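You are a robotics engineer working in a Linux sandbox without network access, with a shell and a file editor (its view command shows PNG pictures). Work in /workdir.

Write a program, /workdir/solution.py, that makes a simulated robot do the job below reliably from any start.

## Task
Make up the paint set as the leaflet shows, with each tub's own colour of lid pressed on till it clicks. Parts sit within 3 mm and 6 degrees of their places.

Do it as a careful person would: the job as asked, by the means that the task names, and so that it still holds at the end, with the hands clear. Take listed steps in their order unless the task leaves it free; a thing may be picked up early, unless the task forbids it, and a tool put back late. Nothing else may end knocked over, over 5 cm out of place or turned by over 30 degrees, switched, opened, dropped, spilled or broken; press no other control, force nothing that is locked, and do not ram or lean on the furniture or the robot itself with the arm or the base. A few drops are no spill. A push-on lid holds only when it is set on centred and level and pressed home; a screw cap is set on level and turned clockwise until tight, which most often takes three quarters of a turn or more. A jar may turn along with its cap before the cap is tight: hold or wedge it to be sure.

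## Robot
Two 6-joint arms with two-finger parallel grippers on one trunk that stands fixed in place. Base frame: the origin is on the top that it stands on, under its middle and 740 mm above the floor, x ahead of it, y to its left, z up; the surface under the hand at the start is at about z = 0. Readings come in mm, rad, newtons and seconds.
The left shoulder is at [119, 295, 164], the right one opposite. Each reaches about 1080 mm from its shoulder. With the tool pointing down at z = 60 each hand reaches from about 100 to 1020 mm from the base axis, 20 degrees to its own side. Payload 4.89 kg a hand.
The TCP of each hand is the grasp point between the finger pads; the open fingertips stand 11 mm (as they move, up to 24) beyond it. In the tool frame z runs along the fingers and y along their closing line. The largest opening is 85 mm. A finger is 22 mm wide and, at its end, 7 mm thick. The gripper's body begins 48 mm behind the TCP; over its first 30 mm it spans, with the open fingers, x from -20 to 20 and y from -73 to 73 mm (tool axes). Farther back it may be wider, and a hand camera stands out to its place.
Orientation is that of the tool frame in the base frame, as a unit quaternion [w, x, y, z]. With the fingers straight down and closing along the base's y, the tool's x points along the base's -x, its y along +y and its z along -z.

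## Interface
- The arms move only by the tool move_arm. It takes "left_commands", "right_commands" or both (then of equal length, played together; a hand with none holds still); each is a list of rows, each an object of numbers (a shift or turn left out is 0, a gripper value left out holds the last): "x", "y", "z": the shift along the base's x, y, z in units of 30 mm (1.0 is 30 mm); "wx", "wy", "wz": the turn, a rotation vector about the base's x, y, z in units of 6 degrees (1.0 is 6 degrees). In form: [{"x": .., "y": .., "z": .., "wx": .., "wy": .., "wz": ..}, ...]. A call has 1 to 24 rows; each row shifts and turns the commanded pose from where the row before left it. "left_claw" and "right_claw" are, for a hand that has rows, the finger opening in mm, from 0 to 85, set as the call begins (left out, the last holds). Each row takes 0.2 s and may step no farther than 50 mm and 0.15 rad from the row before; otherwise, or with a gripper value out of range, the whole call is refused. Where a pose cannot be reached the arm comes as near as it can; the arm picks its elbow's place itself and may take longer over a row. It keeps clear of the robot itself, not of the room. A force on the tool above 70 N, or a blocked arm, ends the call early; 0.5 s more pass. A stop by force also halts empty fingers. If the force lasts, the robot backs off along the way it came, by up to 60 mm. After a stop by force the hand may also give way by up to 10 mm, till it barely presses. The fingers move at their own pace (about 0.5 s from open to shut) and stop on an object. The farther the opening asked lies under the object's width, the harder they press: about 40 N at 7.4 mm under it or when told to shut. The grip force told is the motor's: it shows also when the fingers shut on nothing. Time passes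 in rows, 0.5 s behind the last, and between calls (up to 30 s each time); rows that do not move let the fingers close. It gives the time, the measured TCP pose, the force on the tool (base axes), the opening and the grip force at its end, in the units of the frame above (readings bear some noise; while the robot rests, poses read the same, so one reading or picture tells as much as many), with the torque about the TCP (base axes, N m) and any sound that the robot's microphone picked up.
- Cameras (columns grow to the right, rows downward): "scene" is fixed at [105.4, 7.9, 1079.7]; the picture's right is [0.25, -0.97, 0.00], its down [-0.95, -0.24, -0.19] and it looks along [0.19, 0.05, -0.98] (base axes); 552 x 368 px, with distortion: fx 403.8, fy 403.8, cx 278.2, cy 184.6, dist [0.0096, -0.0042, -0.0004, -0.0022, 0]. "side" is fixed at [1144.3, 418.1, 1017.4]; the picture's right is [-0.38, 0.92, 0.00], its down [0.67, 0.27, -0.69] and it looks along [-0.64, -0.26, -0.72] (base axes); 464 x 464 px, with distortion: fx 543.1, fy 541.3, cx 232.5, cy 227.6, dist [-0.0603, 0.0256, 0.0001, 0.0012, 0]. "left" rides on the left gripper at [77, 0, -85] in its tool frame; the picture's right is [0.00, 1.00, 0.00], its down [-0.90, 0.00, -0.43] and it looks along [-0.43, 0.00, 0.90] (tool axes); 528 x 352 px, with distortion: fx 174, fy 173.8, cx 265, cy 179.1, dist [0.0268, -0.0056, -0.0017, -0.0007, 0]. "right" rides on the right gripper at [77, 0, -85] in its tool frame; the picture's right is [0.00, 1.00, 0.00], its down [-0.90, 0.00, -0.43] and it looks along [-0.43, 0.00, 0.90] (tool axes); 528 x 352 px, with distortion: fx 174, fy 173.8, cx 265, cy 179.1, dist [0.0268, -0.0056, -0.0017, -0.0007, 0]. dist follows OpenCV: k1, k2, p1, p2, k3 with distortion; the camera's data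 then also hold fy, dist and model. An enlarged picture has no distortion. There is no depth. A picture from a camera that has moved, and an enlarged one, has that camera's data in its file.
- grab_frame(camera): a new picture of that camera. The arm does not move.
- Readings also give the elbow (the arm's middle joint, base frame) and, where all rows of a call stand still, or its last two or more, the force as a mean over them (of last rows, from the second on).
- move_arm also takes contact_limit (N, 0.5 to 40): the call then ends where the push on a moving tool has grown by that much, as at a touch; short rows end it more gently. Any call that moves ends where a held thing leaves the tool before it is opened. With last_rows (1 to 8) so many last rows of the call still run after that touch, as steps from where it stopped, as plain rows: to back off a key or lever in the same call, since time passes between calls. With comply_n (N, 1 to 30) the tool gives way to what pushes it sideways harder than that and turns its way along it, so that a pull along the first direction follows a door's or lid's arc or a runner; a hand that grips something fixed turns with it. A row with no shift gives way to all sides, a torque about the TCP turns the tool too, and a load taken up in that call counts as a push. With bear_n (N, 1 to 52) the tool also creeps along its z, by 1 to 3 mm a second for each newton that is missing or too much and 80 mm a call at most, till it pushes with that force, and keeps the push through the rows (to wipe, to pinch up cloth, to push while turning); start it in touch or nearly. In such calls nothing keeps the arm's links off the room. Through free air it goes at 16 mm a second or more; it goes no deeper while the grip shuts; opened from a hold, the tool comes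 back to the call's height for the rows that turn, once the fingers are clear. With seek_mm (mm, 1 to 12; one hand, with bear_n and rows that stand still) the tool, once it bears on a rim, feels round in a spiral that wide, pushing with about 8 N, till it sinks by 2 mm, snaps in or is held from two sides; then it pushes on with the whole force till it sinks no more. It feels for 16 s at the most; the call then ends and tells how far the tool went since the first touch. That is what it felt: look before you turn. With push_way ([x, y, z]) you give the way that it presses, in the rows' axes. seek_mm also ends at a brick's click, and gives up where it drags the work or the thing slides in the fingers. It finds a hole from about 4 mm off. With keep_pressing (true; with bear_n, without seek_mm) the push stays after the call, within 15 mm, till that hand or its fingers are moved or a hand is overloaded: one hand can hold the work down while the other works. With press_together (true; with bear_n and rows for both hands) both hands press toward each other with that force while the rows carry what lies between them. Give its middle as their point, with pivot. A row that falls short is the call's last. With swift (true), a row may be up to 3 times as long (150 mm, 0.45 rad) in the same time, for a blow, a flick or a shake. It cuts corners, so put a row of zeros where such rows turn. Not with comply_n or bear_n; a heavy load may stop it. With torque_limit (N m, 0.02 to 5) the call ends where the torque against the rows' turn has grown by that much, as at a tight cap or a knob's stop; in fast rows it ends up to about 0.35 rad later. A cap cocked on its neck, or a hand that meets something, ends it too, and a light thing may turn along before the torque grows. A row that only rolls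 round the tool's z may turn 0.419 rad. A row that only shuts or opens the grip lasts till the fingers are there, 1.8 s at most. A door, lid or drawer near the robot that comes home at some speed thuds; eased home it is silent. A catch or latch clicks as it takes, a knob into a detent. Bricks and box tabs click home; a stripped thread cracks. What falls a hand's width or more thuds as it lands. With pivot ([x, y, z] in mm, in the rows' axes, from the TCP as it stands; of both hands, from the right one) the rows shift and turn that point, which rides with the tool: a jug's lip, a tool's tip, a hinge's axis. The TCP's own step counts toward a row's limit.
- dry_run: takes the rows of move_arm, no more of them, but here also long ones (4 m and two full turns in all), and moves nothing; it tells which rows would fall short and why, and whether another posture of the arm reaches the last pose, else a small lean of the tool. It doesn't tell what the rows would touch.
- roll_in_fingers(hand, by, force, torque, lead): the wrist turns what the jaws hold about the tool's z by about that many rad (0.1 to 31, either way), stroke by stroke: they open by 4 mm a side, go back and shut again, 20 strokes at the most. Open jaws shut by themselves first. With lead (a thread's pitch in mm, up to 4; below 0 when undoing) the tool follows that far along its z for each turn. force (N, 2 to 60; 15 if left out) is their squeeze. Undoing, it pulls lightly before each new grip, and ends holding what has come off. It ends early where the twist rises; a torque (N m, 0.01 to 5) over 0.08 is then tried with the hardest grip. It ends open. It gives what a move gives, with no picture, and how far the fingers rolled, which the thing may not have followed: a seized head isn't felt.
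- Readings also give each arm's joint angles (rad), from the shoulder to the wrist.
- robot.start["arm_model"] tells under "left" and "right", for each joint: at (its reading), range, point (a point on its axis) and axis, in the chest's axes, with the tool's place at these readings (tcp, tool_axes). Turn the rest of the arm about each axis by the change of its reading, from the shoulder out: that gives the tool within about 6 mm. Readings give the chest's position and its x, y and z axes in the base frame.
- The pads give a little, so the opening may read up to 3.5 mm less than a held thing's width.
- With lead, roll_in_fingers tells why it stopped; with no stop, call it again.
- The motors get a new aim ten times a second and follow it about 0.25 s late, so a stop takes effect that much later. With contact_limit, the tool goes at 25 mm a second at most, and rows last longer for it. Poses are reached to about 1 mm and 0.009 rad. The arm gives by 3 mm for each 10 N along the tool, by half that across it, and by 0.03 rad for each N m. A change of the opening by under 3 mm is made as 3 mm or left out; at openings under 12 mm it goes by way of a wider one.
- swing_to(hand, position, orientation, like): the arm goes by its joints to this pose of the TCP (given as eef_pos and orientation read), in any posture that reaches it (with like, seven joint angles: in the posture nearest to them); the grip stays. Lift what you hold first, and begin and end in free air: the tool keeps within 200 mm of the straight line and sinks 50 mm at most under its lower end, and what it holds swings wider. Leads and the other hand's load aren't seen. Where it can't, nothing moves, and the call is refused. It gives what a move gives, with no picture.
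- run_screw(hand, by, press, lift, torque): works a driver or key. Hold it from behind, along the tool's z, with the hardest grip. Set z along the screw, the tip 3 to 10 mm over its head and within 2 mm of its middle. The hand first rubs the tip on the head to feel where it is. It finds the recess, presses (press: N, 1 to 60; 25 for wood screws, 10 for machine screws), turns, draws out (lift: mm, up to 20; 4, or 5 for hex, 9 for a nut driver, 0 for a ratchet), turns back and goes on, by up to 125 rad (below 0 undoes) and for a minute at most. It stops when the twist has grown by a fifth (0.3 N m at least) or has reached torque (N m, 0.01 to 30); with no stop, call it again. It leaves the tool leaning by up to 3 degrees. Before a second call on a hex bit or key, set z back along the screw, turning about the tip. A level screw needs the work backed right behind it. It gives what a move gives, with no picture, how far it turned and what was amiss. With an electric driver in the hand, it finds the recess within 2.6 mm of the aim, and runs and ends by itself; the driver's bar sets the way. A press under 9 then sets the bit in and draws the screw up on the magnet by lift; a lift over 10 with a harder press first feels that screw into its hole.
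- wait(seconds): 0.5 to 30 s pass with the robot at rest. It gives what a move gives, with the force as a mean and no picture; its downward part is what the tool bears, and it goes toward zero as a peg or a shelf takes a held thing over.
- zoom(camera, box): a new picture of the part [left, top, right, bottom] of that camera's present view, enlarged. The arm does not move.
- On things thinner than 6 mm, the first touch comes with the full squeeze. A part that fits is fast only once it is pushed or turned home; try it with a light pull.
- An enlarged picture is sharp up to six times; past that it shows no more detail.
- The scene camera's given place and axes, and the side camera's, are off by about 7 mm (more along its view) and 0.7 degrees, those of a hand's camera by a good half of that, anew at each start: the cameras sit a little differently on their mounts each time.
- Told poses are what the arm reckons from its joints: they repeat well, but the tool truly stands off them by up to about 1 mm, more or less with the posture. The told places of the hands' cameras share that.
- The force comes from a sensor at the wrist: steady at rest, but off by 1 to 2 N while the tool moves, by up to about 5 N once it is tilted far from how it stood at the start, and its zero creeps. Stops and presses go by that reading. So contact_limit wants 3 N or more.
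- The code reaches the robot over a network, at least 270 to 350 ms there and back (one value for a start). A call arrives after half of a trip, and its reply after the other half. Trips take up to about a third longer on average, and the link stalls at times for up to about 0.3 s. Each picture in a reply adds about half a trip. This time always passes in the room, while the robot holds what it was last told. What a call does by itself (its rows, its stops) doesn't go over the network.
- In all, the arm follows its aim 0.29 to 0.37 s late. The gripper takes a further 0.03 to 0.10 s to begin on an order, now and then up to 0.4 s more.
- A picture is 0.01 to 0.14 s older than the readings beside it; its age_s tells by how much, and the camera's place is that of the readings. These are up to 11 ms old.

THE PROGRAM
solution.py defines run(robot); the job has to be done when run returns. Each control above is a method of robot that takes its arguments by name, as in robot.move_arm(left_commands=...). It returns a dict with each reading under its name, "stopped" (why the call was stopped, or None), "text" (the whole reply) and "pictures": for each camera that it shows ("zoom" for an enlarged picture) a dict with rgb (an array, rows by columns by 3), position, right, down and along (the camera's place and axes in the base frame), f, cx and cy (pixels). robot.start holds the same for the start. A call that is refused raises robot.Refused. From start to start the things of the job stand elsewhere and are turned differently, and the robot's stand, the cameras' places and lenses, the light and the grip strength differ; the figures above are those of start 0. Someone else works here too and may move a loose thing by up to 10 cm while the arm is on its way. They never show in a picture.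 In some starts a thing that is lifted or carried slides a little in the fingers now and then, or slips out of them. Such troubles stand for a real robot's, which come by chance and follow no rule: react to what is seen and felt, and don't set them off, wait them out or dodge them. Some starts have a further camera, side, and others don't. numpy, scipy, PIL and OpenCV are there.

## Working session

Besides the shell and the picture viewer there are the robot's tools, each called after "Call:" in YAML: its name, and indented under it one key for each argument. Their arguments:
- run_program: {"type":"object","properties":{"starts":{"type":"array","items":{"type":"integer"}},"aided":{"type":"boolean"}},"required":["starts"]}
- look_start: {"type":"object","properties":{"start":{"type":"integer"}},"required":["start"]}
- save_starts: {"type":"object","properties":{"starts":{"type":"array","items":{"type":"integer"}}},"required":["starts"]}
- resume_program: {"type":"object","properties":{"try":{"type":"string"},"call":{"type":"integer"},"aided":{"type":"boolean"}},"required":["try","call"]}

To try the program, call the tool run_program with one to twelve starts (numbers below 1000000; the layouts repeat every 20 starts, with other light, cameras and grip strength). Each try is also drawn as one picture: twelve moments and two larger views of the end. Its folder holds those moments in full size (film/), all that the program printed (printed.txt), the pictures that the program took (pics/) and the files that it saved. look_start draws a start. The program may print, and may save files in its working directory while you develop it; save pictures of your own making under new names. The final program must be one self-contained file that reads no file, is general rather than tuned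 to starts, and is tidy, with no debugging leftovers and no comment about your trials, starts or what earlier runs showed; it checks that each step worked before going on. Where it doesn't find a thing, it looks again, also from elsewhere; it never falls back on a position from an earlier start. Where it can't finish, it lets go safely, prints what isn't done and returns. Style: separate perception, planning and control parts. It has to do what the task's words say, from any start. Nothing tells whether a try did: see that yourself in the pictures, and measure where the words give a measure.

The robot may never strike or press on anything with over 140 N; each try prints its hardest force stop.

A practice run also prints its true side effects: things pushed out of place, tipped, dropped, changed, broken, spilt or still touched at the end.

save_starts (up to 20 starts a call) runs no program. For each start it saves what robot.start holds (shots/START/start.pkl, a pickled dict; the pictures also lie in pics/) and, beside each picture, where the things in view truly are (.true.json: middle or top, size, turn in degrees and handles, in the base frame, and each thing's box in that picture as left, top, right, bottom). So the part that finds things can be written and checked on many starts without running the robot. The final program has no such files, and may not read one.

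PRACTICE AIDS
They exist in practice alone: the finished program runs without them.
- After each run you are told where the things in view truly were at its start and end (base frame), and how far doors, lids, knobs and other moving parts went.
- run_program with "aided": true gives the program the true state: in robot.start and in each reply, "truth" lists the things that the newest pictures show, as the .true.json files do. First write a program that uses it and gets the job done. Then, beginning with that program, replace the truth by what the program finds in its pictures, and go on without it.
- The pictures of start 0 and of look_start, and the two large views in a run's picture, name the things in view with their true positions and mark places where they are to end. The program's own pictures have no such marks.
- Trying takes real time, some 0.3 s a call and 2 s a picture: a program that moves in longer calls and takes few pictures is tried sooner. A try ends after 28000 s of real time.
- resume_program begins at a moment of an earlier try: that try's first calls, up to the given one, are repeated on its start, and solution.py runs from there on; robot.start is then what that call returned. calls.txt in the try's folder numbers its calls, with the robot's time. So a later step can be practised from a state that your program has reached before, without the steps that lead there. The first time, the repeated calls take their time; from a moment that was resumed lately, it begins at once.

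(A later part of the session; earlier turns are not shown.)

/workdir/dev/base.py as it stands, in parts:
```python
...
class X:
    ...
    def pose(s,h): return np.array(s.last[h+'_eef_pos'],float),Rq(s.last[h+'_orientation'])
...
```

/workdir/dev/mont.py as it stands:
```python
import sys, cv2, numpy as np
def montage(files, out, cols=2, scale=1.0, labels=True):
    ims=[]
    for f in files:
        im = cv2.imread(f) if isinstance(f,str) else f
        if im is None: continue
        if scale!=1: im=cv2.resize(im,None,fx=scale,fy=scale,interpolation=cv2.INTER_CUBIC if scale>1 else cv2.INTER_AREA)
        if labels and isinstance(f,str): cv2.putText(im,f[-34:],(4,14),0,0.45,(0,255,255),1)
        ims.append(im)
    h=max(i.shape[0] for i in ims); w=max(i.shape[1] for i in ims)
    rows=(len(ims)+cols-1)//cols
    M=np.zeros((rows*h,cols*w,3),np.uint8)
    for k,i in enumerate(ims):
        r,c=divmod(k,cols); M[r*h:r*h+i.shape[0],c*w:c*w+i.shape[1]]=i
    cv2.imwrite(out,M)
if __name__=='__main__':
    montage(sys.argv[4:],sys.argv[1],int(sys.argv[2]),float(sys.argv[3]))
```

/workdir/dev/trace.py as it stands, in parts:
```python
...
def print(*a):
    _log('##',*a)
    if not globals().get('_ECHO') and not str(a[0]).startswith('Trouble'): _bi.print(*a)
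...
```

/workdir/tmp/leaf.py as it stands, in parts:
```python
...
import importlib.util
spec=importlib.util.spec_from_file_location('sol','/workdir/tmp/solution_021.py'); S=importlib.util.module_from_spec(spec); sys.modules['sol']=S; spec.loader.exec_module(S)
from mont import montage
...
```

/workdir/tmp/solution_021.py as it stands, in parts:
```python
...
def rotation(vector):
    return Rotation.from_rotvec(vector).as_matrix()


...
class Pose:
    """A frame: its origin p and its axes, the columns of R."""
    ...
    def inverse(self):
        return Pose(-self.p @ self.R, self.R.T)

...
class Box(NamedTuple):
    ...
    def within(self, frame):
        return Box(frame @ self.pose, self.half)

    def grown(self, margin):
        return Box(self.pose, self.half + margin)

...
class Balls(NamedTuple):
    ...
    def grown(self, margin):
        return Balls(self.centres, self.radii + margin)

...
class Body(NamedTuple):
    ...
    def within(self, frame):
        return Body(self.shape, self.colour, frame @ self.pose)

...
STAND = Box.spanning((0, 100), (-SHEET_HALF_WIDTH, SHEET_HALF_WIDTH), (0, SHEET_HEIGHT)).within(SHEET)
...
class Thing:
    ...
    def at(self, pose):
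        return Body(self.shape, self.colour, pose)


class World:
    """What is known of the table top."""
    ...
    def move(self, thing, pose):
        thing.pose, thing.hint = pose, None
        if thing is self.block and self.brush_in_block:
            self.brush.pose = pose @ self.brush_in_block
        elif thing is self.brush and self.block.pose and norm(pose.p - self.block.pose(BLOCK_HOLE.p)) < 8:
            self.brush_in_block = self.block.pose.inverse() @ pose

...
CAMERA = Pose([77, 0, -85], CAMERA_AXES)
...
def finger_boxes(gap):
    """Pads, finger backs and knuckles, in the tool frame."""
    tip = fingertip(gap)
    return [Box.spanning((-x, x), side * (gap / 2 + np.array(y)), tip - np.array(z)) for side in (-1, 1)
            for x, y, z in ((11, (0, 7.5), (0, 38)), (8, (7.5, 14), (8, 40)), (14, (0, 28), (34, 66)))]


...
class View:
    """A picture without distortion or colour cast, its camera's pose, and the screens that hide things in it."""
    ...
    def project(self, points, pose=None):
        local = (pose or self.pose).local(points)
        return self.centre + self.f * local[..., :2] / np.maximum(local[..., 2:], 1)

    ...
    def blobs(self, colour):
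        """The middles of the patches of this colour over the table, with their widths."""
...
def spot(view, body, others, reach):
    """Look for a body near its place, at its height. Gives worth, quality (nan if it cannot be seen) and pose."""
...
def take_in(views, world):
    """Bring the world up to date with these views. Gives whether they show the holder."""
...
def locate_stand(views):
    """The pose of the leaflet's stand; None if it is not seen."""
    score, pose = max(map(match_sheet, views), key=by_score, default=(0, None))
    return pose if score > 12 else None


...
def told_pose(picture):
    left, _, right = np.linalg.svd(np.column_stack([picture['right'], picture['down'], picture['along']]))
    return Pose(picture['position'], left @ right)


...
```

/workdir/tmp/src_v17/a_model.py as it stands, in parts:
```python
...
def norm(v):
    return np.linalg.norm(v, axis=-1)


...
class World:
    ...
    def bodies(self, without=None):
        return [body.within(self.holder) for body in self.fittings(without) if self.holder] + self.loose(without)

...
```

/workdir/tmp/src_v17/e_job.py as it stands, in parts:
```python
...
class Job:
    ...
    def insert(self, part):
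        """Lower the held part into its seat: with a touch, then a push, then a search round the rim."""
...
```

```bash
cd /workdir && cat > tmp/miss.py <<'EOF'
import sys, glob, json, cv2, numpy as np, re
sys.path.insert(0,'/workdir/dev')
from mont import montage
# a missed grip shows as: zoom from the ready pose, then a full hand view from high, then three zooms
out=[]
for run in sys.argv[1:]:
    fs=sorted(glob.glob(f'/workdir/runs/{run}/pics/*.png'))
    kinds=[f.split('_')[-1][:-4] for f in fs]
    for i in range(16,len(fs)-5):
        if kinds[i-1]=='zoom' and kinds[i] in('left','right') and kinds[i+1:i+5]==['zoom']*4 and kinds[i-2] in ('left','right'):
            print(run, [f.split('/')[-1] for f in fs[i-2:i+2]])
            out+= [fs[i-2],fs[i-1],fs[i],fs[i+1]]
montage(out,'/workdir/tmp/m.png',4,0.75)
EOF
python tmp/miss.py 023_start105 023_start106 023_start107 023_start108 023_start116 023_start104
```

```text
023_start105 ['221_right.png', '224_zoom.png', '235_right.png', '238_zoom.png']
023_start106 ['113_right.png', '117_zoom.png', '128_right.png', '132_zoom.png']
023_start107 ['077_right.png', '081_zoom.png', '093_right.png', '096_zoom.png']
023_start108 ['076_right.png', '080_zoom.png', '091_right.png', '095_zoom.png']
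023_start116 ['054_right.png', '058_zoom.png', '070_right.png', '073_zoom.png']
```

View /workdir/tmp/m.png

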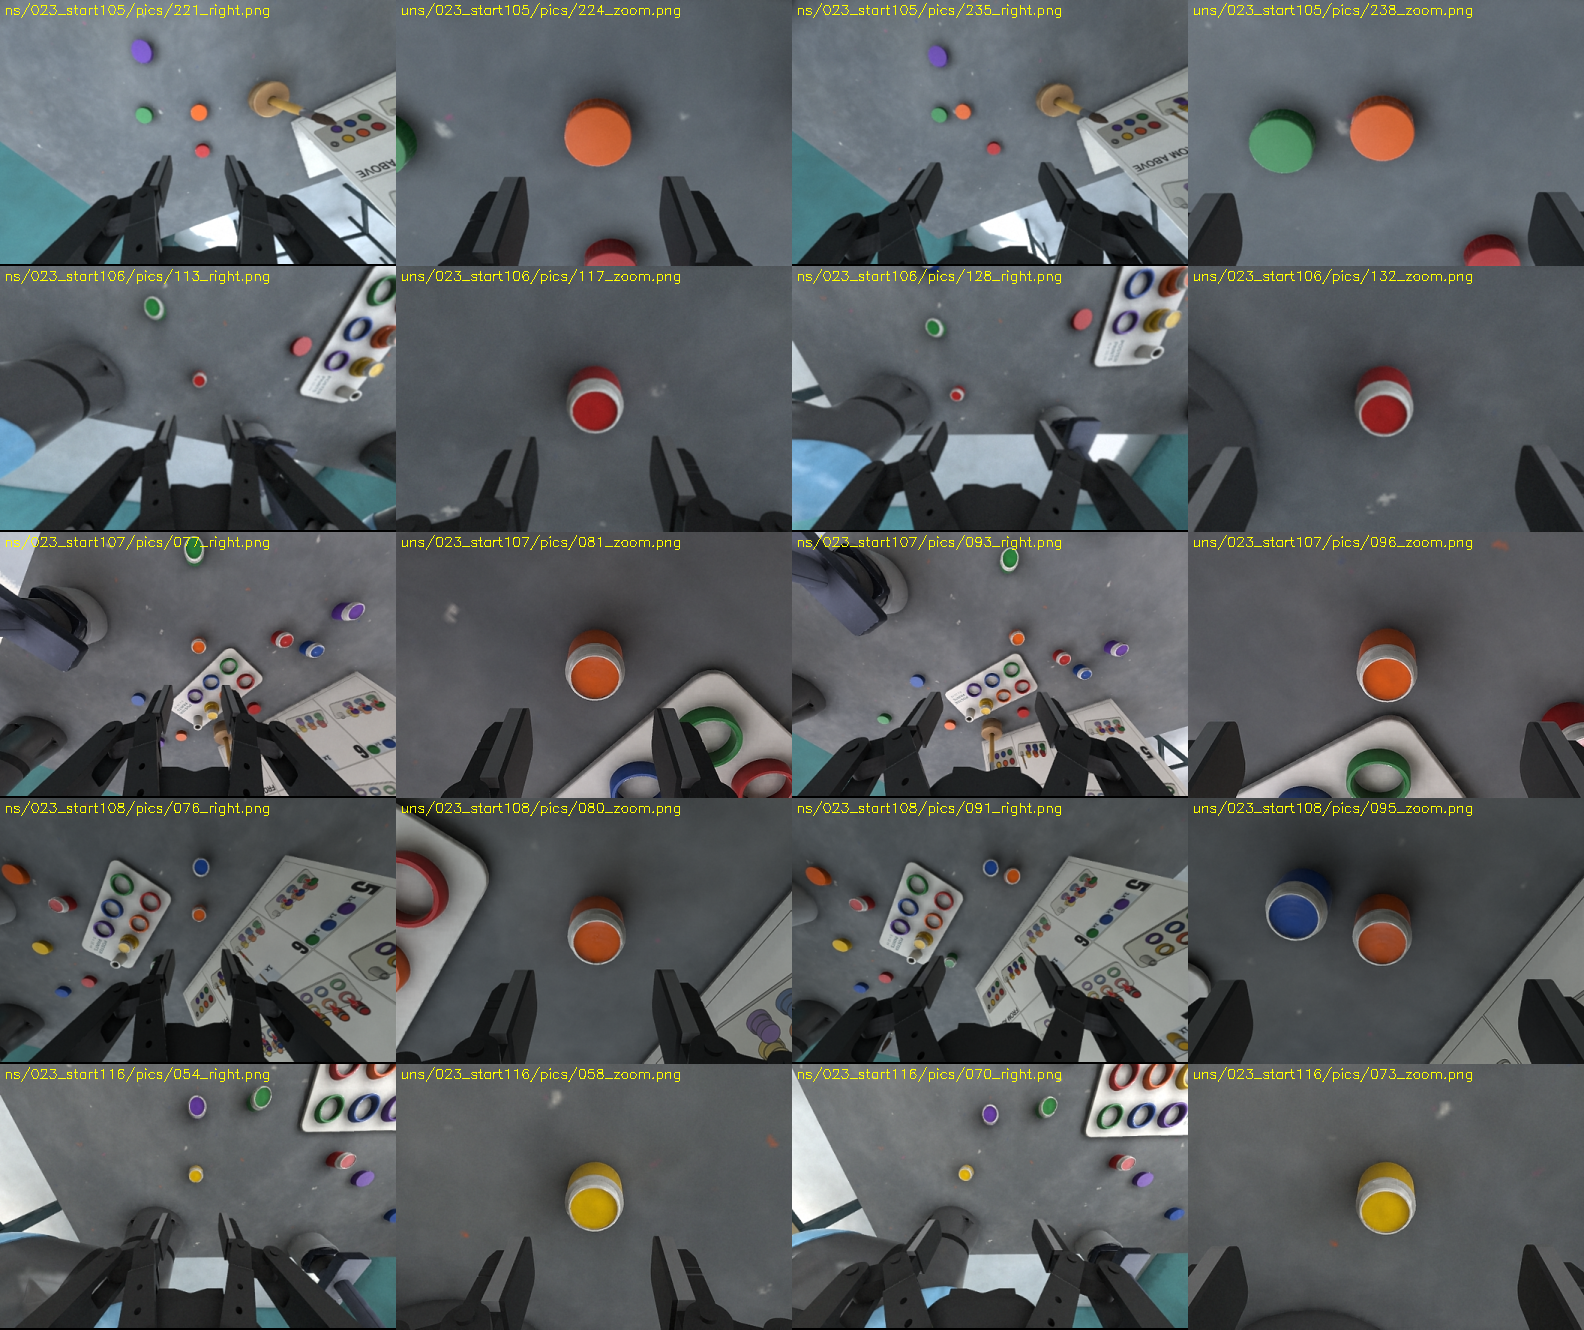

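```bash
cd /workdir && P=runs/023_start104/pics; python dev/mont.py tmp/m.png 4 0.75 $(ls $P/*.png | tail -12); cat > tmp/tol.py <<'EOF'
import numpy as np
# end truths of runs 021 and 023: holder (x, y, turn), then red, orange, yellow, green, blue, purple tubs, brush
E={10:(219,-95,177,299,-130,242,-126,184,-124,302,-69,245,-67,187,-64,128,-122),
11:(272,60,-85,296,144,300,87,306,29,235,139,240,82,245,24,309,-27),
12:(263,173,166,335,125,279,139,223,153,349,183,294,197,237,211,168,166),
13:(209,-5,-82,228,80,236,23,244,-34,169,72,176,14,184,-43,251,-90),
14:(294,-15,-90,324,67,324,9,324,-49,264,67,264,8,264,-50,324,-105),
15:(226,-64,-8,149,-25,206,-31,264,-39,140,-83,199,-91,256,-98,319,-47),
17:(277,-14,66,217,-78,240,-24,263,29,272,-101,295,-48,318,5,285,80),
18:(260,101,-90,290,182,290,125,290,67,230,183,230,124,230,66,290,10),
19:(220,-8,168,295,-54,238,-43,181,-31,307,4,251,16,194,27,126,-19),
100:(357,199,1,275,227,333,228,391,230,276,166,335,168,392,169,446,231),
101:(188,152,150,244,85,193,114,144,143,274,138,224,166,173,195,95,170),
102:(360,0,-90,390,81,390,23,390,-35,330,81,330,23,330,-35,389,-91),
103:(235,129,-57,215,215,248,166,279,117,165,181,197,132,230,84,310,71),
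104:(233,69,-96,271,148,265,90,260,33,212,154,206,96,200,39,254,-24),
105:(199,65,21,112,65,167,86,221,106,133,9,188,29,242,50,273,125),
106:(276,-107,-178,360,-134,301,-137,243,-139,357,-75,299,-76,241,-79,187,-141),
107:(322,60,-88,349,143,351,85,354,27,288,141,292,83,294,24,356,-28),
108:(259,94,-94,296,173,292,115,287,58,236,177,231,119,228,62,283,2),
109:(222,45,-92,256,125,253,67,250,9,196,128,193,70,191,12,248,-46),
110:(220,-95,178,301,-129,243,-127,185,-124,303,-68,245,-66,187,-64,128,-121),
116:(360,0,-90,391,82,391,24,391,-34,330,82,331,23,330,-35,390,-90)}
seats=np.array([(-58,30),(0,30),(58,30),(-58,-30),(0,-30),(58,-30),(114,30)],float)-[24,0]
for k,v in E.items():
    a=np.radians(v[2]); R=np.array([[np.cos(a),-np.sin(a)],[np.sin(a),np.cos(a)]])
    d=np.linalg.norm(np.array(v[3:]).reshape(-1,2)-(seats@R.T+v[:2]),axis=1)
    print(k, d.max().round(1), end='; ')
EOF
python tmp/tol.py
```

```text
10 1.8; 11 1.3; 12 1.1; 13 1.1; 14 1.0; 15 2.1; 17 1.5; 18 1.0; 19 1.7; 100 1.6; 101 1.0; 102 1.4; 103 1.6; 104 1.2; 105 2.0; 106 1.0; 107 1.3; 108 1.6; 109 1.5; 110 1.3; 116 1.4; 
```

View /workdir/tmp/m.png

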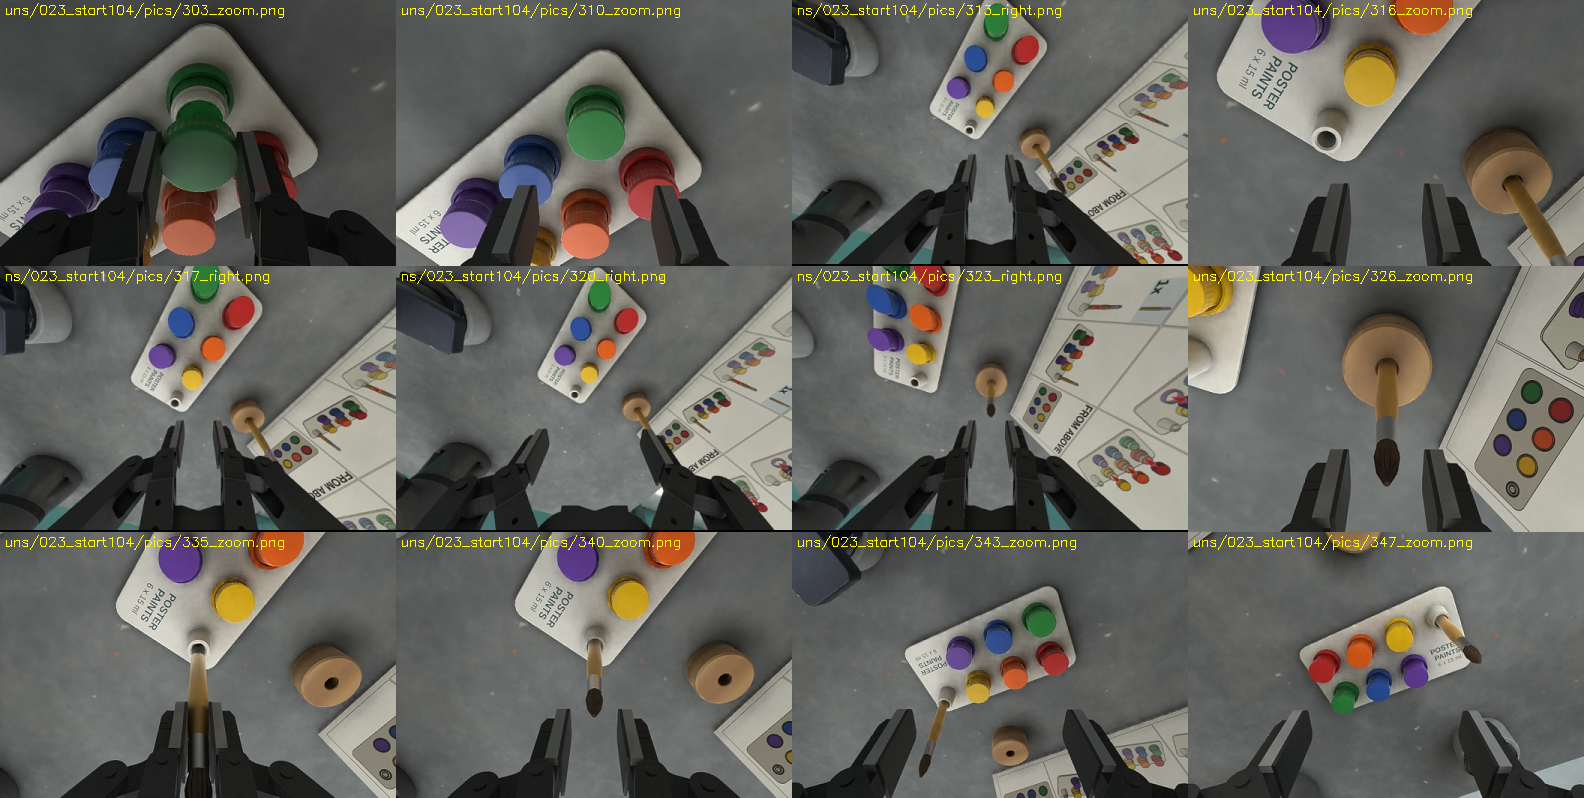

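```bash
cd /workdir && cat > tmp/blk.py <<'EOF'
import sys, glob, json, cv2, numpy as np
sys.path.insert(0,'/workdir/dev')
import importlib.util
spec=importlib.util.spec_from_file_location('sol','/workdir/tmp/solution_021.py'); S=importlib.util.module_from_spec(spec); sys.modules['sol']=S; spec.loader.exec_module(S)
from mont import montage
d='/workdir/runs/023_start104/pics'
def load(f):
    j=json.load(open(f[:-4]+'.json')); j['rgb']=cv2.imread(f)[...,::-1].copy(); return j
out=[]
for f in sorted(glob.glob(d+'/*_right.png')+glob.glob(d+'/*_left.png'))[2:]:
    p=load(f); v=S.View(p,S.told_pose(p),[])
    im=cv2.imread(f)
    px=v.project(np.array([[399,14,35.]]))[0]
    cv2.circle(im,tuple(int(x) for x in px),6,(255,0,255),2)
    cv2.putText(im,f[-13:],(4,18),0,0.7,(0,255,255),2)
    out.append(im); print(f[-13:], np.round(p['position']), end=' ')
montage(out,'/workdir/tmp/m.png',4,0.75)
EOF
python tmp/blk.py
```

```text
/026_left.png [135.  58. 385.] 055_right.png [ 18. 273. 284.] 078_right.png [236. 349. 284.] 101_right.png [203. -41. 283.] 122_right.png [186. 436. 283.] 144_right.png [381. 267. 284.] 165_right.png [293. 232. 284.] 186_right.png [326. -83. 284.] 208_right.png [ 62. -56. 297.] 228_right.png [ 90. 281. 285.] 250_right.png [130. -79. 284.] 270_right.png [ 399. -189.  284.] 291_right.png [ 39. 167. 284.] 313_right.png [239.  89. 284.] 317_right.png [239.  89. 254.] 320_right.png [237.  93. 304.] 323_right.png [380.  88. 284.] 
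```

View /workdir/tmp/m.png

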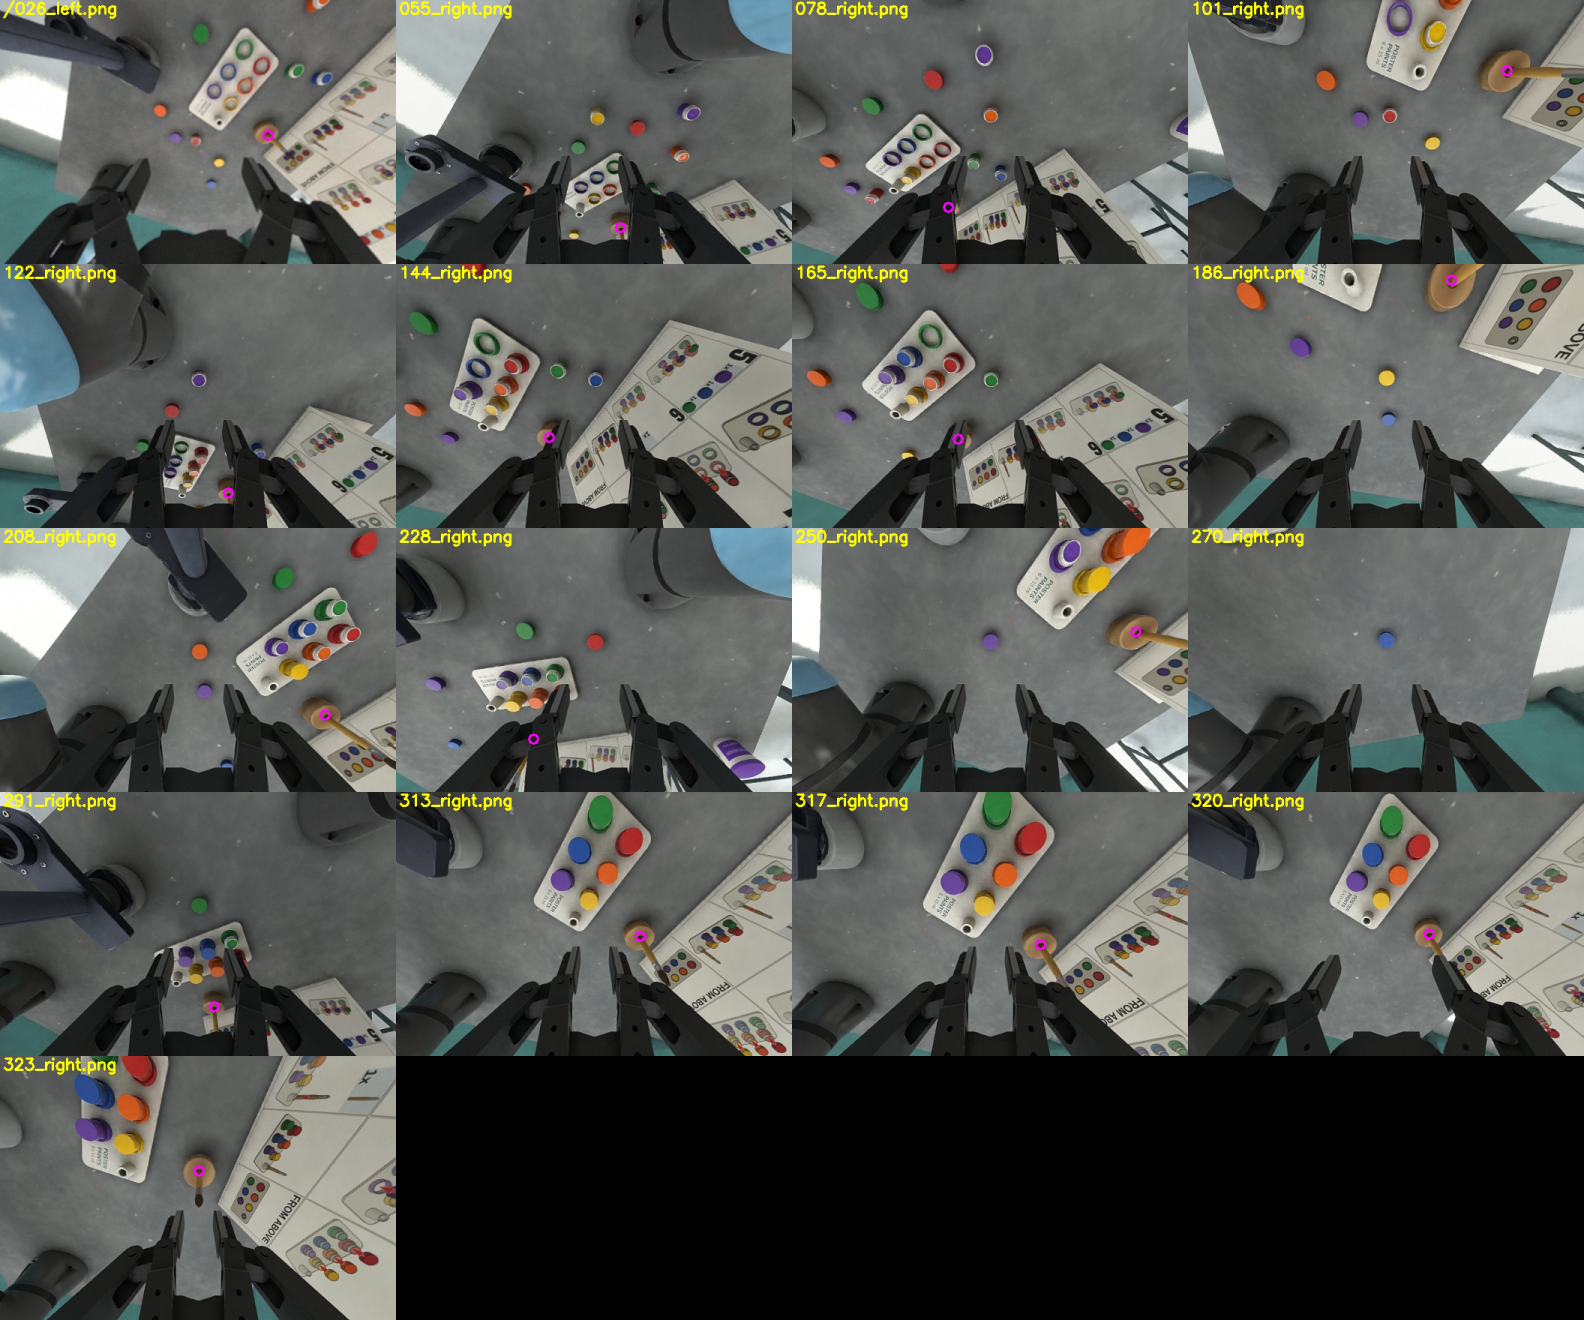

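```bash
cd /workdir && grep -n "^def \|^class " src/b_perception.py && sed -n '/^def spot/,/^def locate_strays/p' src/b_perception.py
```

```text
20:class View:
108:class Edges(NamedTuple):
124:class Fit(NamedTuple):
130:def trace_edges(view, frame, members, others, reach):
172:def softened(misfit, scale):
177:def fit_frame(views, guess, members, others, spread, reaches=(5, 2.5, 1.2), pivot=np.zeros(3)):
202:def fit_thing(views, thing, guess, others, spread, reaches=(5, 2.5, 1.2)):
206:def fit_level(views, thing, guess, others):
216:class Patch:
247:def spot(view, body, others, reach):
256:def locate_holder(views, world, spread=HOLDER_ON_TABLE, also=()):
285:def locate_loose(views, world, reach=12):
312:def take_in(views, world):
321:def locate_strays(views, world, colours=HUES):
333:def overlap(view, body, others):
343:def right_way_round(views, lid, pose, others):
358:def fallen_guesses(views, part, hint, others):
378:def standing_guesses(views, brush, hint, others):
395:def best_pose(views, part, guesses, others, least):
407:def is_near(part, pose, seat):
413:def locate_in_hole(views, part, hole, others, reaches=(3, 1.5, 1.2)):
420:def locate_upset(views, world, part, hint):
435:def match_sheet(view):
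462:def locate_stand(views):
468:def calibrate(tools, fits, mount):
def spot(view, body, others, reach):
    """Look for a body near its place, at its height. Gives worth, quality (nan if it cannot be seen) and pose."""
    pixel = view.project(body.middle)
    if not view.contains(pixel) or view.rays(pixel)[2] > -0.55:
        return -np.inf, np.nan, body.pose
    worth, quality, pixel = Patch(view, body.middle, body.colour, others, body.shape.size, reach).match(body)
    return worth, quality, body.pose.shifted(view.at_height(pixel, body.middle[2]) - body.middle)


def locate_holder(views, world, spread=HOLDER_ON_TABLE, also=()):
    """The fit of the holder: where it was, or else wherever its pattern of colours shows. None if it is not seen."""
    def fit(guess):
        others = [body.within(guess) for body in world.fittings()[len(RINGS):]] + world.loose() + list(also)
        return fit_frame(views, guess, RINGS, others, spread, reaches=(7, 3.5, 1.5, 1.2))

    if world.holder:
        found = fit(world.holder)
        if found.support > 0.6:
            return found
    blobs = [(colour, point) for view in views for colour in RING_SEATS for point, width in view.blobs(colour)
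             if 18 < width < 75]
    guesses = []
    for (c0, p0), (c1, p1) in combinations(blobs, 2):
        seen, true = p1 - p0, RING_SEATS[c1].p - RING_SEATS[c0].p
        if c0 != c1 and abs(norm(seen) - norm(true)) < 12:
            turn = rotation((bearing(seen) - bearing(true)) * Z)
            guess = Pose(((p0 + p1) / 2 - turn @ (RING_SEATS[c0].p + true / 2)) * [1, 1, 0], turn)
            misses = [min([norm((point - guess(seat.p))[:2]) for c, point in blobs if c == colour] + [16])
                      for colour, seat in RING_SEATS.items()]
            guesses.append((sum(misses), sum(miss < 16 for miss in misses), guess))
    for _, matched, guess in sorted(guesses, key=by_score)[:4]:
        if matched >= 3:
            found = fit(guess)
            if found.support > 0.55:
                return found
    return None


def locate_loose(views, world, reach=12):
    """Bring the places of the loose things up to date, as far as these views show them standing on the table."""
    def best(thing, poses, reach):
        others = [] if thing is world.block and world.brush_in_block else world.bodies(without=thing)
        found = [spot(view, thing.at(pose), others, reach) for view, pose in poses]
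        return max(found, key=by_score, default=(-np.inf, np.nan, None))

    missing = world.missing()
    for thing in world.things:
        if thing.pose and not thing.upset and thing is not world.brush:
            _, quality, pose = best(thing, [(view, thing.pose) for view in views], reach)
            if quality > 0.6:
                world.move(thing, pose)
            elif not quality > 0.4:
                missing.append(thing)
    blobs = {colour: [(view, point) for view in views for point, width in view.blobs(colour) if width < 130]
             for colour in {thing.colour for thing in missing}}
    found = []
    for thing in missing:
        near = [(view, Pose(point * [1, 1, 0])) for view, point in blobs[thing.colour]
                if not thing.pose or norm(point - thing.pose.p) < 150]
        found.append((*best(thing, near, 16), thing))
    for _, _, pose, thing in sorted((entry for entry in found if entry[1] > 0.68), key=lambda entry: -entry[1]):
        if all(norm((body.pose.p - pose.p)[:2]) > 24 for body in world.loose(without=thing) if body.shape is not BRUSH):
            world.move(thing, pose)


def take_in(views, world):
    """Bring the world up to date with these views. Gives whether they show the holder."""
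    holder = locate_holder(views, world)
    if holder:
        world.holder = holder.pose
    locate_loose(views, world)
    return holder is not None


def locate_strays(views, world, colours=HUES):
```

```bash
cd /workdir && sed -n '1,107p;214,246p' src/b_perception.py
```

```text
# ======================================================================================================================
# Perception
# ======================================================================================================================

# Each colour's hue and how far it may stray, in degrees.
HUES = {RED: (-2, 12), ORANGE: (19, 9), YELLOW: (49, 13), GREEN: (128, 38), BLUE: (-136, 18), PURPLE: (-93, 22),
        WOOD: (34, 15)}
LOOKALIKES = {WOOD: (ORANGE, YELLOW), ORANGE: (WOOD,), YELLOW: (WOOD,)}
WORK_ZONE = Box.spanning((-150, 760), (-620, 620), (-100, 200))

# How far a first guess may be off, along and about a thing's own axes.
ON_TABLE = np.array([10, 10, 0, 0, 0, 0])
HOLDER_ON_TABLE = np.array([10, 10, 0, 0, 0, 0.1])
IN_FINGERS = np.array([0.6, 0.4, 1.5, 0.005, 0.03, 0])
IN_SEAT = np.array([1, 1, 1.5, 0, 0, 0])
ANY_WAY = np.array([6, 6, 6, 0.3, 0.3, 0])
BLEED = 0.6             # pixels


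class View:
    """A picture without distortion or colour cast, its camera's pose, and the screens that hide things in it."""

    def __init__(self, picture, pose, screens):
        self.pose, self.screens, self.f = pose, screens, picture['f']
        self.centre = np.array([picture['cx'], picture['cy']])
        rgb = np.asarray(picture['rgb'], np.float32)
        if picture.get('dist') is not None:
            lens, ideal = (np.array([[self.f, 0, self.centre[0]], [0, fy, self.centre[1]], [0, 0, 1]])
                           for fy in (picture.get('fy', self.f), self.f))
            rgb = cv2.undistort(rgb, lens, np.asarray(picture['dist'], float), None, ideal)
        rgb = cv2.GaussianBlur(rgb, (0, 0), 0.7)
        sample = rgb[::4, ::4].reshape(-1, 3) + 1
        sample = sample[sample.max(1) > 0.6 * np.median(sample.max(1))]
        rgb = rgb / np.median(sample / sample.mean(1, keepdims=True), axis=0)
        warm, green = rgb[..., 0] - (rgb[..., 1] + rgb[..., 2]) / 2, 0.866 * (rgb[..., 1] - rgb[..., 2])
        self.grey, self.chroma, self.hue = rgb.mean(2), np.hypot(warm, green), np.degrees(np.arctan2(green, warm))
        self.saturation = self.chroma / (rgb.max(2) + 15)
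        self.size = np.array(self.grey.shape[::-1])
        self.strengths = {}

    def strength(self, colour):
        """How much of this colour each pixel has."""
        if colour not in self.strengths:
            hue, stray = HUES[colour]
            off = abs((self.hue - hue + 180) % 360 - 180)
            self.strengths[colour] = self.chroma * np.clip(0.5 + (stray - off) / 4, 0, 1)
        return self.strengths[colour]

    def mask(self, colour):
        return (self.strength(colour) > 0.5 * self.chroma) & (self.saturation > 0.21)

    def project(self, points, pose=None):
        local = (pose or self.pose).local(points)
        return self.centre + self.f * local[..., :2] / np.maximum(local[..., 2:], 1)

    def scale(self, points):
        """Pixels to the millimetre at these points."""
        return self.f / np.maximum(self.pose.local(points)[..., 2], 1)

    def rays(self, pixels):
        flat = (pixels - self.centre) / self.f
        return unit(np.concatenate([flat, np.ones_like(flat[..., :1])], axis=-1) @ self.pose.R.T)

    def at_height(self, pixel, height):
        ray = self.rays(pixel)
        return self.pose.p + ray * (height - self.pose.p[2]) / min(ray[2], -1e-3)

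    def contains(self, pixels):
        return ((pixels > 2) & (pixels < self.size - 3)).all(-1)

    @staticmethod
    def sample(image, pixels):
        return cv2.remap(image.astype(np.float32), pixels.astype(np.float32), None, cv2.INTER_LINEAR)

    def render(self, pixels, bodies, screens=True):
        """The distance and the colour that these pixels would show of the bodies."""
        rays = self.rays(pixels).reshape(-1, 3)
        depth, colours = np.full(len(rays), np.inf), np.full(len(rays), GREY)
        for body in bodies:
            to = body.middle - self.pose.p
            near = np.flatnonzero(to @ to - (rays @ to) ** 2 < body.shape.size ** 2)
            if len(near):
                run, coloured = body.shape.hit(body.pose.local(self.pose.p), rays[near] @ body.pose.R)
                first = run < depth[near]
                depth[near[first]], colours[near[first]] = run[first], np.where(coloured[first], body.colour, GREY)
        if screens:
            for screen in self.screens:
                colours[screen.hit(self.pose.p, rays) < depth] = HIDDEN
            colours[~self.contains(pixels).ravel()] = HIDDEN
        return depth.reshape(pixels.shape[:-1]), colours.reshape(pixels.shape[:-1])

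    def blobs(self, colour):
        """The middles of the patches of this colour over the table, with their widths."""
        _, _, stats, _ = cv2.connectedComponentsWithStats(self.mask(colour).astype(np.uint8))
        found = []
        for left, top, width, height, area in stats[1:][stats[1:, 4] >= 12]:
            pixel = np.array([left + (width - 1) / 2, top + (height - 1) / 2])
            point = self.at_height(pixel, 16)
            scale = self.scale(point)
            steep = self.rays(pixel)[2] < -0.5
            if steep and area > 50 * scale ** 2 and WORK_ZONE.distance(point) < 0:
                found.append((point, max(width, height) / scale))
        return found


# ---- Fine places, from the edges of coloured surfaces ----------------------------------------------------------------

# ---- Rough places, from the outlines of coloured patches -------------------------------------------------------------

class Patch:
    """A square of a view round a point, sampled evenly: which samples have a colour, and which may be trusted."""

    def __init__(self, view, point, colour, others, size, reach):
        self.view, self.colour, self.point = view, colour, point
        self.pitch = max(size / 24, 1.0)
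        self.margin = int(reach / self.pitch) + 1
        count = int(1.25 * size / self.pitch) + 5 + self.margin
        line = np.arange(-count, count + 1) * self.pitch * view.scale(point)
        self.pixels = view.project(point) + np.stack(np.meshgrid(line, line), axis=-1)
        depth, shown = view.render(self.pixels, others)
        alike = np.isin(shown, (colour, *LOOKALIKES.get(colour, ())))
        taken = cv2.dilate(alike.astype(np.uint8), np.ones((5, 5), np.uint8)) > 0
        self.open = ~(taken | (shown == HIDDEN) | (depth < norm(point - view.pose.p) - 5))
        self.coloured = (view.sample(view.mask(colour), self.pixels) > 0.5) & self.open

    def match(self, body):
        """Slide the body's outline over the patch. Gives the overlap's worth and quality, and the body's pixel."""
        inner = self.pixels[self.margin:-self.margin, self.margin:-self.margin]
        outline = (self.view.render(inner, [body], screens=False)[1] == self.colour).astype(np.float32)
        wider = cv2.dilate(outline, np.ones((9, 9), np.uint8))
        both, visible, nearby = (cv2.matchTemplate(image.astype(np.float32), template, cv2.TM_CCORR) for
                                 image, template in ((self.coloured, outline), (self.open, outline),
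                                                     (self.coloured, wider)))
        worth = np.where(visible > max(0.4 * outline.sum(), 20), 3 * both - visible - nearby, -1e6)
        best = np.unravel_index(worth.argmax(), worth.shape)
        quality = both[best] / (visible[best] + nearby[best] - both[best]) if worth[best] > -1e6 else np.nan
        shift = self.pixels[best] - inner[0, 0]
        return worth[best] * self.pitch ** 2, quality, self.view.project(body.middle) + shift
```

```bash
cd /workdir && cat > tmp/blk2.py <<'EOF'
import sys, glob, json, cv2, numpy as np
sys.path.insert(0,'/workdir/dev')
import importlib.util
spec=importlib.util.spec_from_file_location('sol',sys.argv[1] if len(sys.argv)>1 else '/workdir/tmp/solution_021.py'); S=importlib.util.module_from_spec(spec); sys.modules['sol']=S; spec.loader.exec_module(S)
d='/workdir/runs/023_start104/pics'
def load(f):
    j=json.load(open(f[:-4]+'.json')); j['rgb']=cv2.imread(f)[...,::-1].copy(); return j
w=S.World()
R=S.rotation(-96*S.DEG*S.Z); w.holder=S.Pose(np.array([233,69,0])-R@[24,0,0],R)
T={'red tub':(228,-115),'orange tub':(289,296),'yellow tub':(80,220),'green tub':(347,179),'blue tub':(422,201),'purple tub':(207,362),'red lid':(165,264),'orange lid':(92,-85),'yellow lid':(346,-158),'green lid':(105,130),'blue lid':(380,-261),'purple lid':(169,-144),'brush block':(399,14)}
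for t in w.things:
    if t.name in T: w.move(t,S.Pose([*T[t.name],0]))
p=load(sorted(glob.glob(d+'/*_scene.png'))[1]); w.stand=S.locate_stand([S.View(p,S.told_pose(p),[])])
fs=sorted(glob.glob(d+'/*_right.png'))[1:]
for k,f in enumerate(fs):
    for part in w.parts[:min(k,12)]: part.placed,part.pose=True,None
    p=load(f); pose=S.told_pose(p); tool=pose@S.CAMERA.inverse()
    gap=85 if '320' in f else 29 if k>=12 else 48
    v=S.View(p,pose,[b.grown(1.5).within(tool) for b in S.finger_boxes(gap)+[S.PALM]]+[S.STAND.within(w.stand).grown(4)]+S.POST)
    q=S.spot(v,w.block.at(w.block.pose),[],12)
    S.take_in([v],w)
    print(f[-13:], np.round(q[:2],2), w.block.pose.p.round())
    if k>=12:
        print('   ', [(pt.round(), round(wd), np.round(S.spot(v,w.block.at(S.Pose(pt*[1,1,0])),[],16)[:2],2)) for pt,wd in v.blobs(S.WOOD)])
EOF
python tmp/blk2.py
```

```text
055_right.png [-inf  nan] [399.  14.   0.]
078_right.png [-2309461.81         nan] [399.  14.   0.]
101_right.png [5.04386e+03 9.40000e-01] [402.  10.   0.]
122_right.png [-inf  nan] [402.  10.   0.]
144_right.png [-2309461.81         nan] [402.  10.   0.]
165_right.png [-2309461.81         nan] [402.  10.   0.]
186_right.png [4.38567e+03 9.40000e-01] [400.  10.   0.]
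208_right.png [4.93532e+03 9.80000e-01] [403.  10.   0.]
228_right.png [-inf  nan] [403.  10.   0.]
250_right.png [5.28174e+03 9.60000e-01] [403.  10.   0.]
270_right.png [-inf  nan] [403.  10.   0.]
291_right.png [1.55889e+03 9.50000e-01] [403.  11.   0.]
313_right.png [3.67435e+03 9.30000e-01] [401.  10.   0.]
    [(array([552., 219.,  16.]), 35, array([-2309461.81,         nan])), (array([261.,  27.,  16.]), 48, array([-5.6813e+02,  4.2000e-01])), (array([545., 194.,  16.]), 31, array([-2309461.81,         nan])), (array([554., 174.,  16.]), 14, array([-2309461.81,         nan])), (array([587., 180.,  16.]), 18, array([-2309461.81,         nan])), (array([416.,  -1.,  16.]), 103, array([3.78059e+03, 9.30000e-01])), (array([572.,  76.,  16.]), 31, array([-2309461.81,         nan])), (array([587.,  52.,  16.]), 29, array([-2309461.81,         nan])), (array([549., -63.,  16.]), 38, array([-2309461.81,         nan])), (array([577., -48.,  16.]), 23, array([-2309461.81,         nan]))]
317_right.png [3.79676e+03 9.50000e-01] [402.  11.   0.]
    [(array([553., 217.,  16.]), 23, array([-2309461.81,         nan])), (array([262.,  26.,  16.]), 49, array([-4.873e+02,  4.400e-01])), (array([551., 196.,  16.]), 35, array([-2309461.81,         nan])), (array([562., 176.,  16.]), 19, array([-2309461.81,         nan])), (array([599., 183.,  16.]), 21, array([-inf,  nan])), (array([424.,  -5.,  16.]), 117, array([3.45957e+03, 8.90000e-01])), (array([581.,  75.,  16.]), 34, array([-2309461.81,         nan])), (array([599.,  51.,  16.]), 30, array([-inf,  nan])), (array([587., -52.,  16.]), 24, array([-inf,  nan]))]
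320_right.png [3.66512e+03 9.40000e-01] [401.  10.   0.]
    [(array([549., 217.,  16.]), 32, array([-2309461.81,         nan])), (array([261.,  27.,  16.]), 48, array([-4.4342e+02,  4.4000e-01])), (array([543., 193.,  16.]), 30, array([-2309461.81,         nan])), (array([551., 172.,  16.]), 14, array([-2309461.81,         nan])), (array([582., 177.,  16.]), 17, array([-2309461.81,         nan])), (array([411.,   0.,  16.]), 97, array([3.87066e+03, 9.60000e-01])), (array([684., 190.,  16.]), 26, array([-inf,  nan])), (array([567.,  76.,  16.]), 29, array([-2309461.81,         nan])), (array([580.,  52.,  16.]), 26, array([-2309461.81,         nan])), (array([572., -47.,  16.]), 22, array([-2309461.81,         nan]))]
323_right.png [3.54733e+03 9.60000e-01] [399.  10.   0.]
    [(array([528., 219.,  16.]), 28, array([-2309461.81,         nan])), (array([522., 195.,  16.]), 26, array([-2309461.81,         nan])), (array([550., 180.,  16.]), 15, array([-2309461.81,         nan])), (array([528., 174.,  16.]), 10, array([-2309461.81,         nan])), (array([623., 196.,  16.]), 32, array([-2309461.81,         nan])), (array([240.,  85.,  16.]), 12, array([-4.77828e+03,  7.00000e-02])), (array([256.,  27.,  16.]), 60, array([-203.23,    0.48])), (array([537.,  77.,  16.]), 24, array([-2309461.81,         nan])), (array([400.,   9.,  16.]), 75, array([3.5635e+03, 9.6000e-01])), (array([547.,  52.,  16.]), 25, array([-2309461.81,         nan])), (array([419., -60.,  16.]), 27, array([-2.18244e+03,  2.50000e-01])), (array([540., -47.,  16.]), 22, array([-2309461.81,         nan]))]
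```

```bash
cd /workdir && cat > tmp/blk3.py <<'EOF'
exec(open('/workdir/tmp/blk2.py').read().split("for k,f in enumerate")[0])
for k,f in enumerate(fs[:12]):
    for part in w.parts[:min(k,12)]: part.placed,part.pose=True,None
    p=load(f); pose=S.told_pose(p); tool=pose@S.CAMERA.inverse()
    for gap in (47 if k<6 else 50,):
        v=S.View(p,pose,[b.grown(1.5).within(tool) for b in S.finger_boxes(gap)+[S.PALM]]+[S.STAND.within(w.stand).grown(4)]+S.POST)
        q=S.spot(v,w.block.at(w.block.pose),[],12)
        oth=[b for b in w.bodies(without=w.block) if b.shape is not S.BRUSH]
        print(f[-13:],gap,np.round(q[1],2),[(pt[:2].round(), round(wd), np.round(S.spot(v,w.block.at(S.Pose(pt*[1,1,0])),[],16)[1],2),np.round(S.spot(v,w.block.at(S.Pose(pt*[1,1,0])),oth,16)[1],2)) for pt,wd in v.blobs(S.WOOD) if S.norm(pt-w.block.pose.p)<165 and pt[0]<480])
EOF
python tmp/blk3.py | sed 's/np.float32//g; s/np.float64//g; s/array//g'
python - <<'EOF'
import json,numpy as np
j=json.load(open('/workdir/runs/023_start104/pics/313_right.json'))
R=np.column_stack([j['right'],j['down'],j['along']])
from scipy.spatial.transform import Rotation as Ro
A=Ro.from_rotvec([0,-np.radians(25.5),0]).as_matrix()@Ro.from_rotvec([0,0,np.pi/2]).as_matrix()
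T=R@A.T; print(np.array(j['position'])-T@[77,0,-85], T[:,2])
EOF
```

```text
055_right.png 47 nan [(([258.,  33.]), 42, (0.34), (0.0))]
078_right.png 47 nan [(([261.,  36.]), 46, (0.42), (0.01)), (([262.,   2.]), 29, (0.43), (0.01)), (([433.,   5.]), 23, (nan), (nan))]
101_right.png 47 0.94 [(([260.,  29.]), 54, (0.33), (0.02)), (([434.,  21.]), 157, (0.71), (0.71))]
122_right.png 47 nan [(([258.,  38.]), 41, (nan), (nan)), (([264.,  -5.]), 25, (nan), (nan))]
144_right.png 47 nan [(([263.,  34.]), 47, (0.33), (0.01)), (([251.,   6.]), 29, (0.34), (0.01)), (([394.,   2.]), 77, (0.22), (0.22))]
165_right.png 47 nan [(([262.,  33.]), 44, (0.33), (0.01)), (([260.,  10.]), 31, (0.34), (0.02)), (([417.,  27.]), 61, (0.27), (0.27))]
186_right.png 50 0.93 [(([411.,  11.]), 93, (0.94), (0.94))]
208_right.png 50 0.98 [(([280., 101.]), 21, (0.12), (0.0)), (([270.,  32.]), 69, (0.51), (0.07)), (([455.,  22.]), 168, (0.77), (0.77))]
228_right.png 50 nan [(([269.,  23.]), 61, (0.55), (0.0))]
250_right.png 50 0.96 [(([285., 105.]), 42, (0.29), (0.0)), (([267.,  34.]), 69, (0.49), (0.07)), (([434.,  27.]), 164, (0.77), (0.77))]
270_right.png 50 nan []
291_right.png 50 0.95 [(([270.,  24.]), 60, (0.51), (0.04)), (([445., -10.]), 134, (nan), (nan))]
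[278.01058412  21.94920243 199.5209943 ] [ 2.82665549e-03 -1.21317760e-04 -9.99979411e-01]
```

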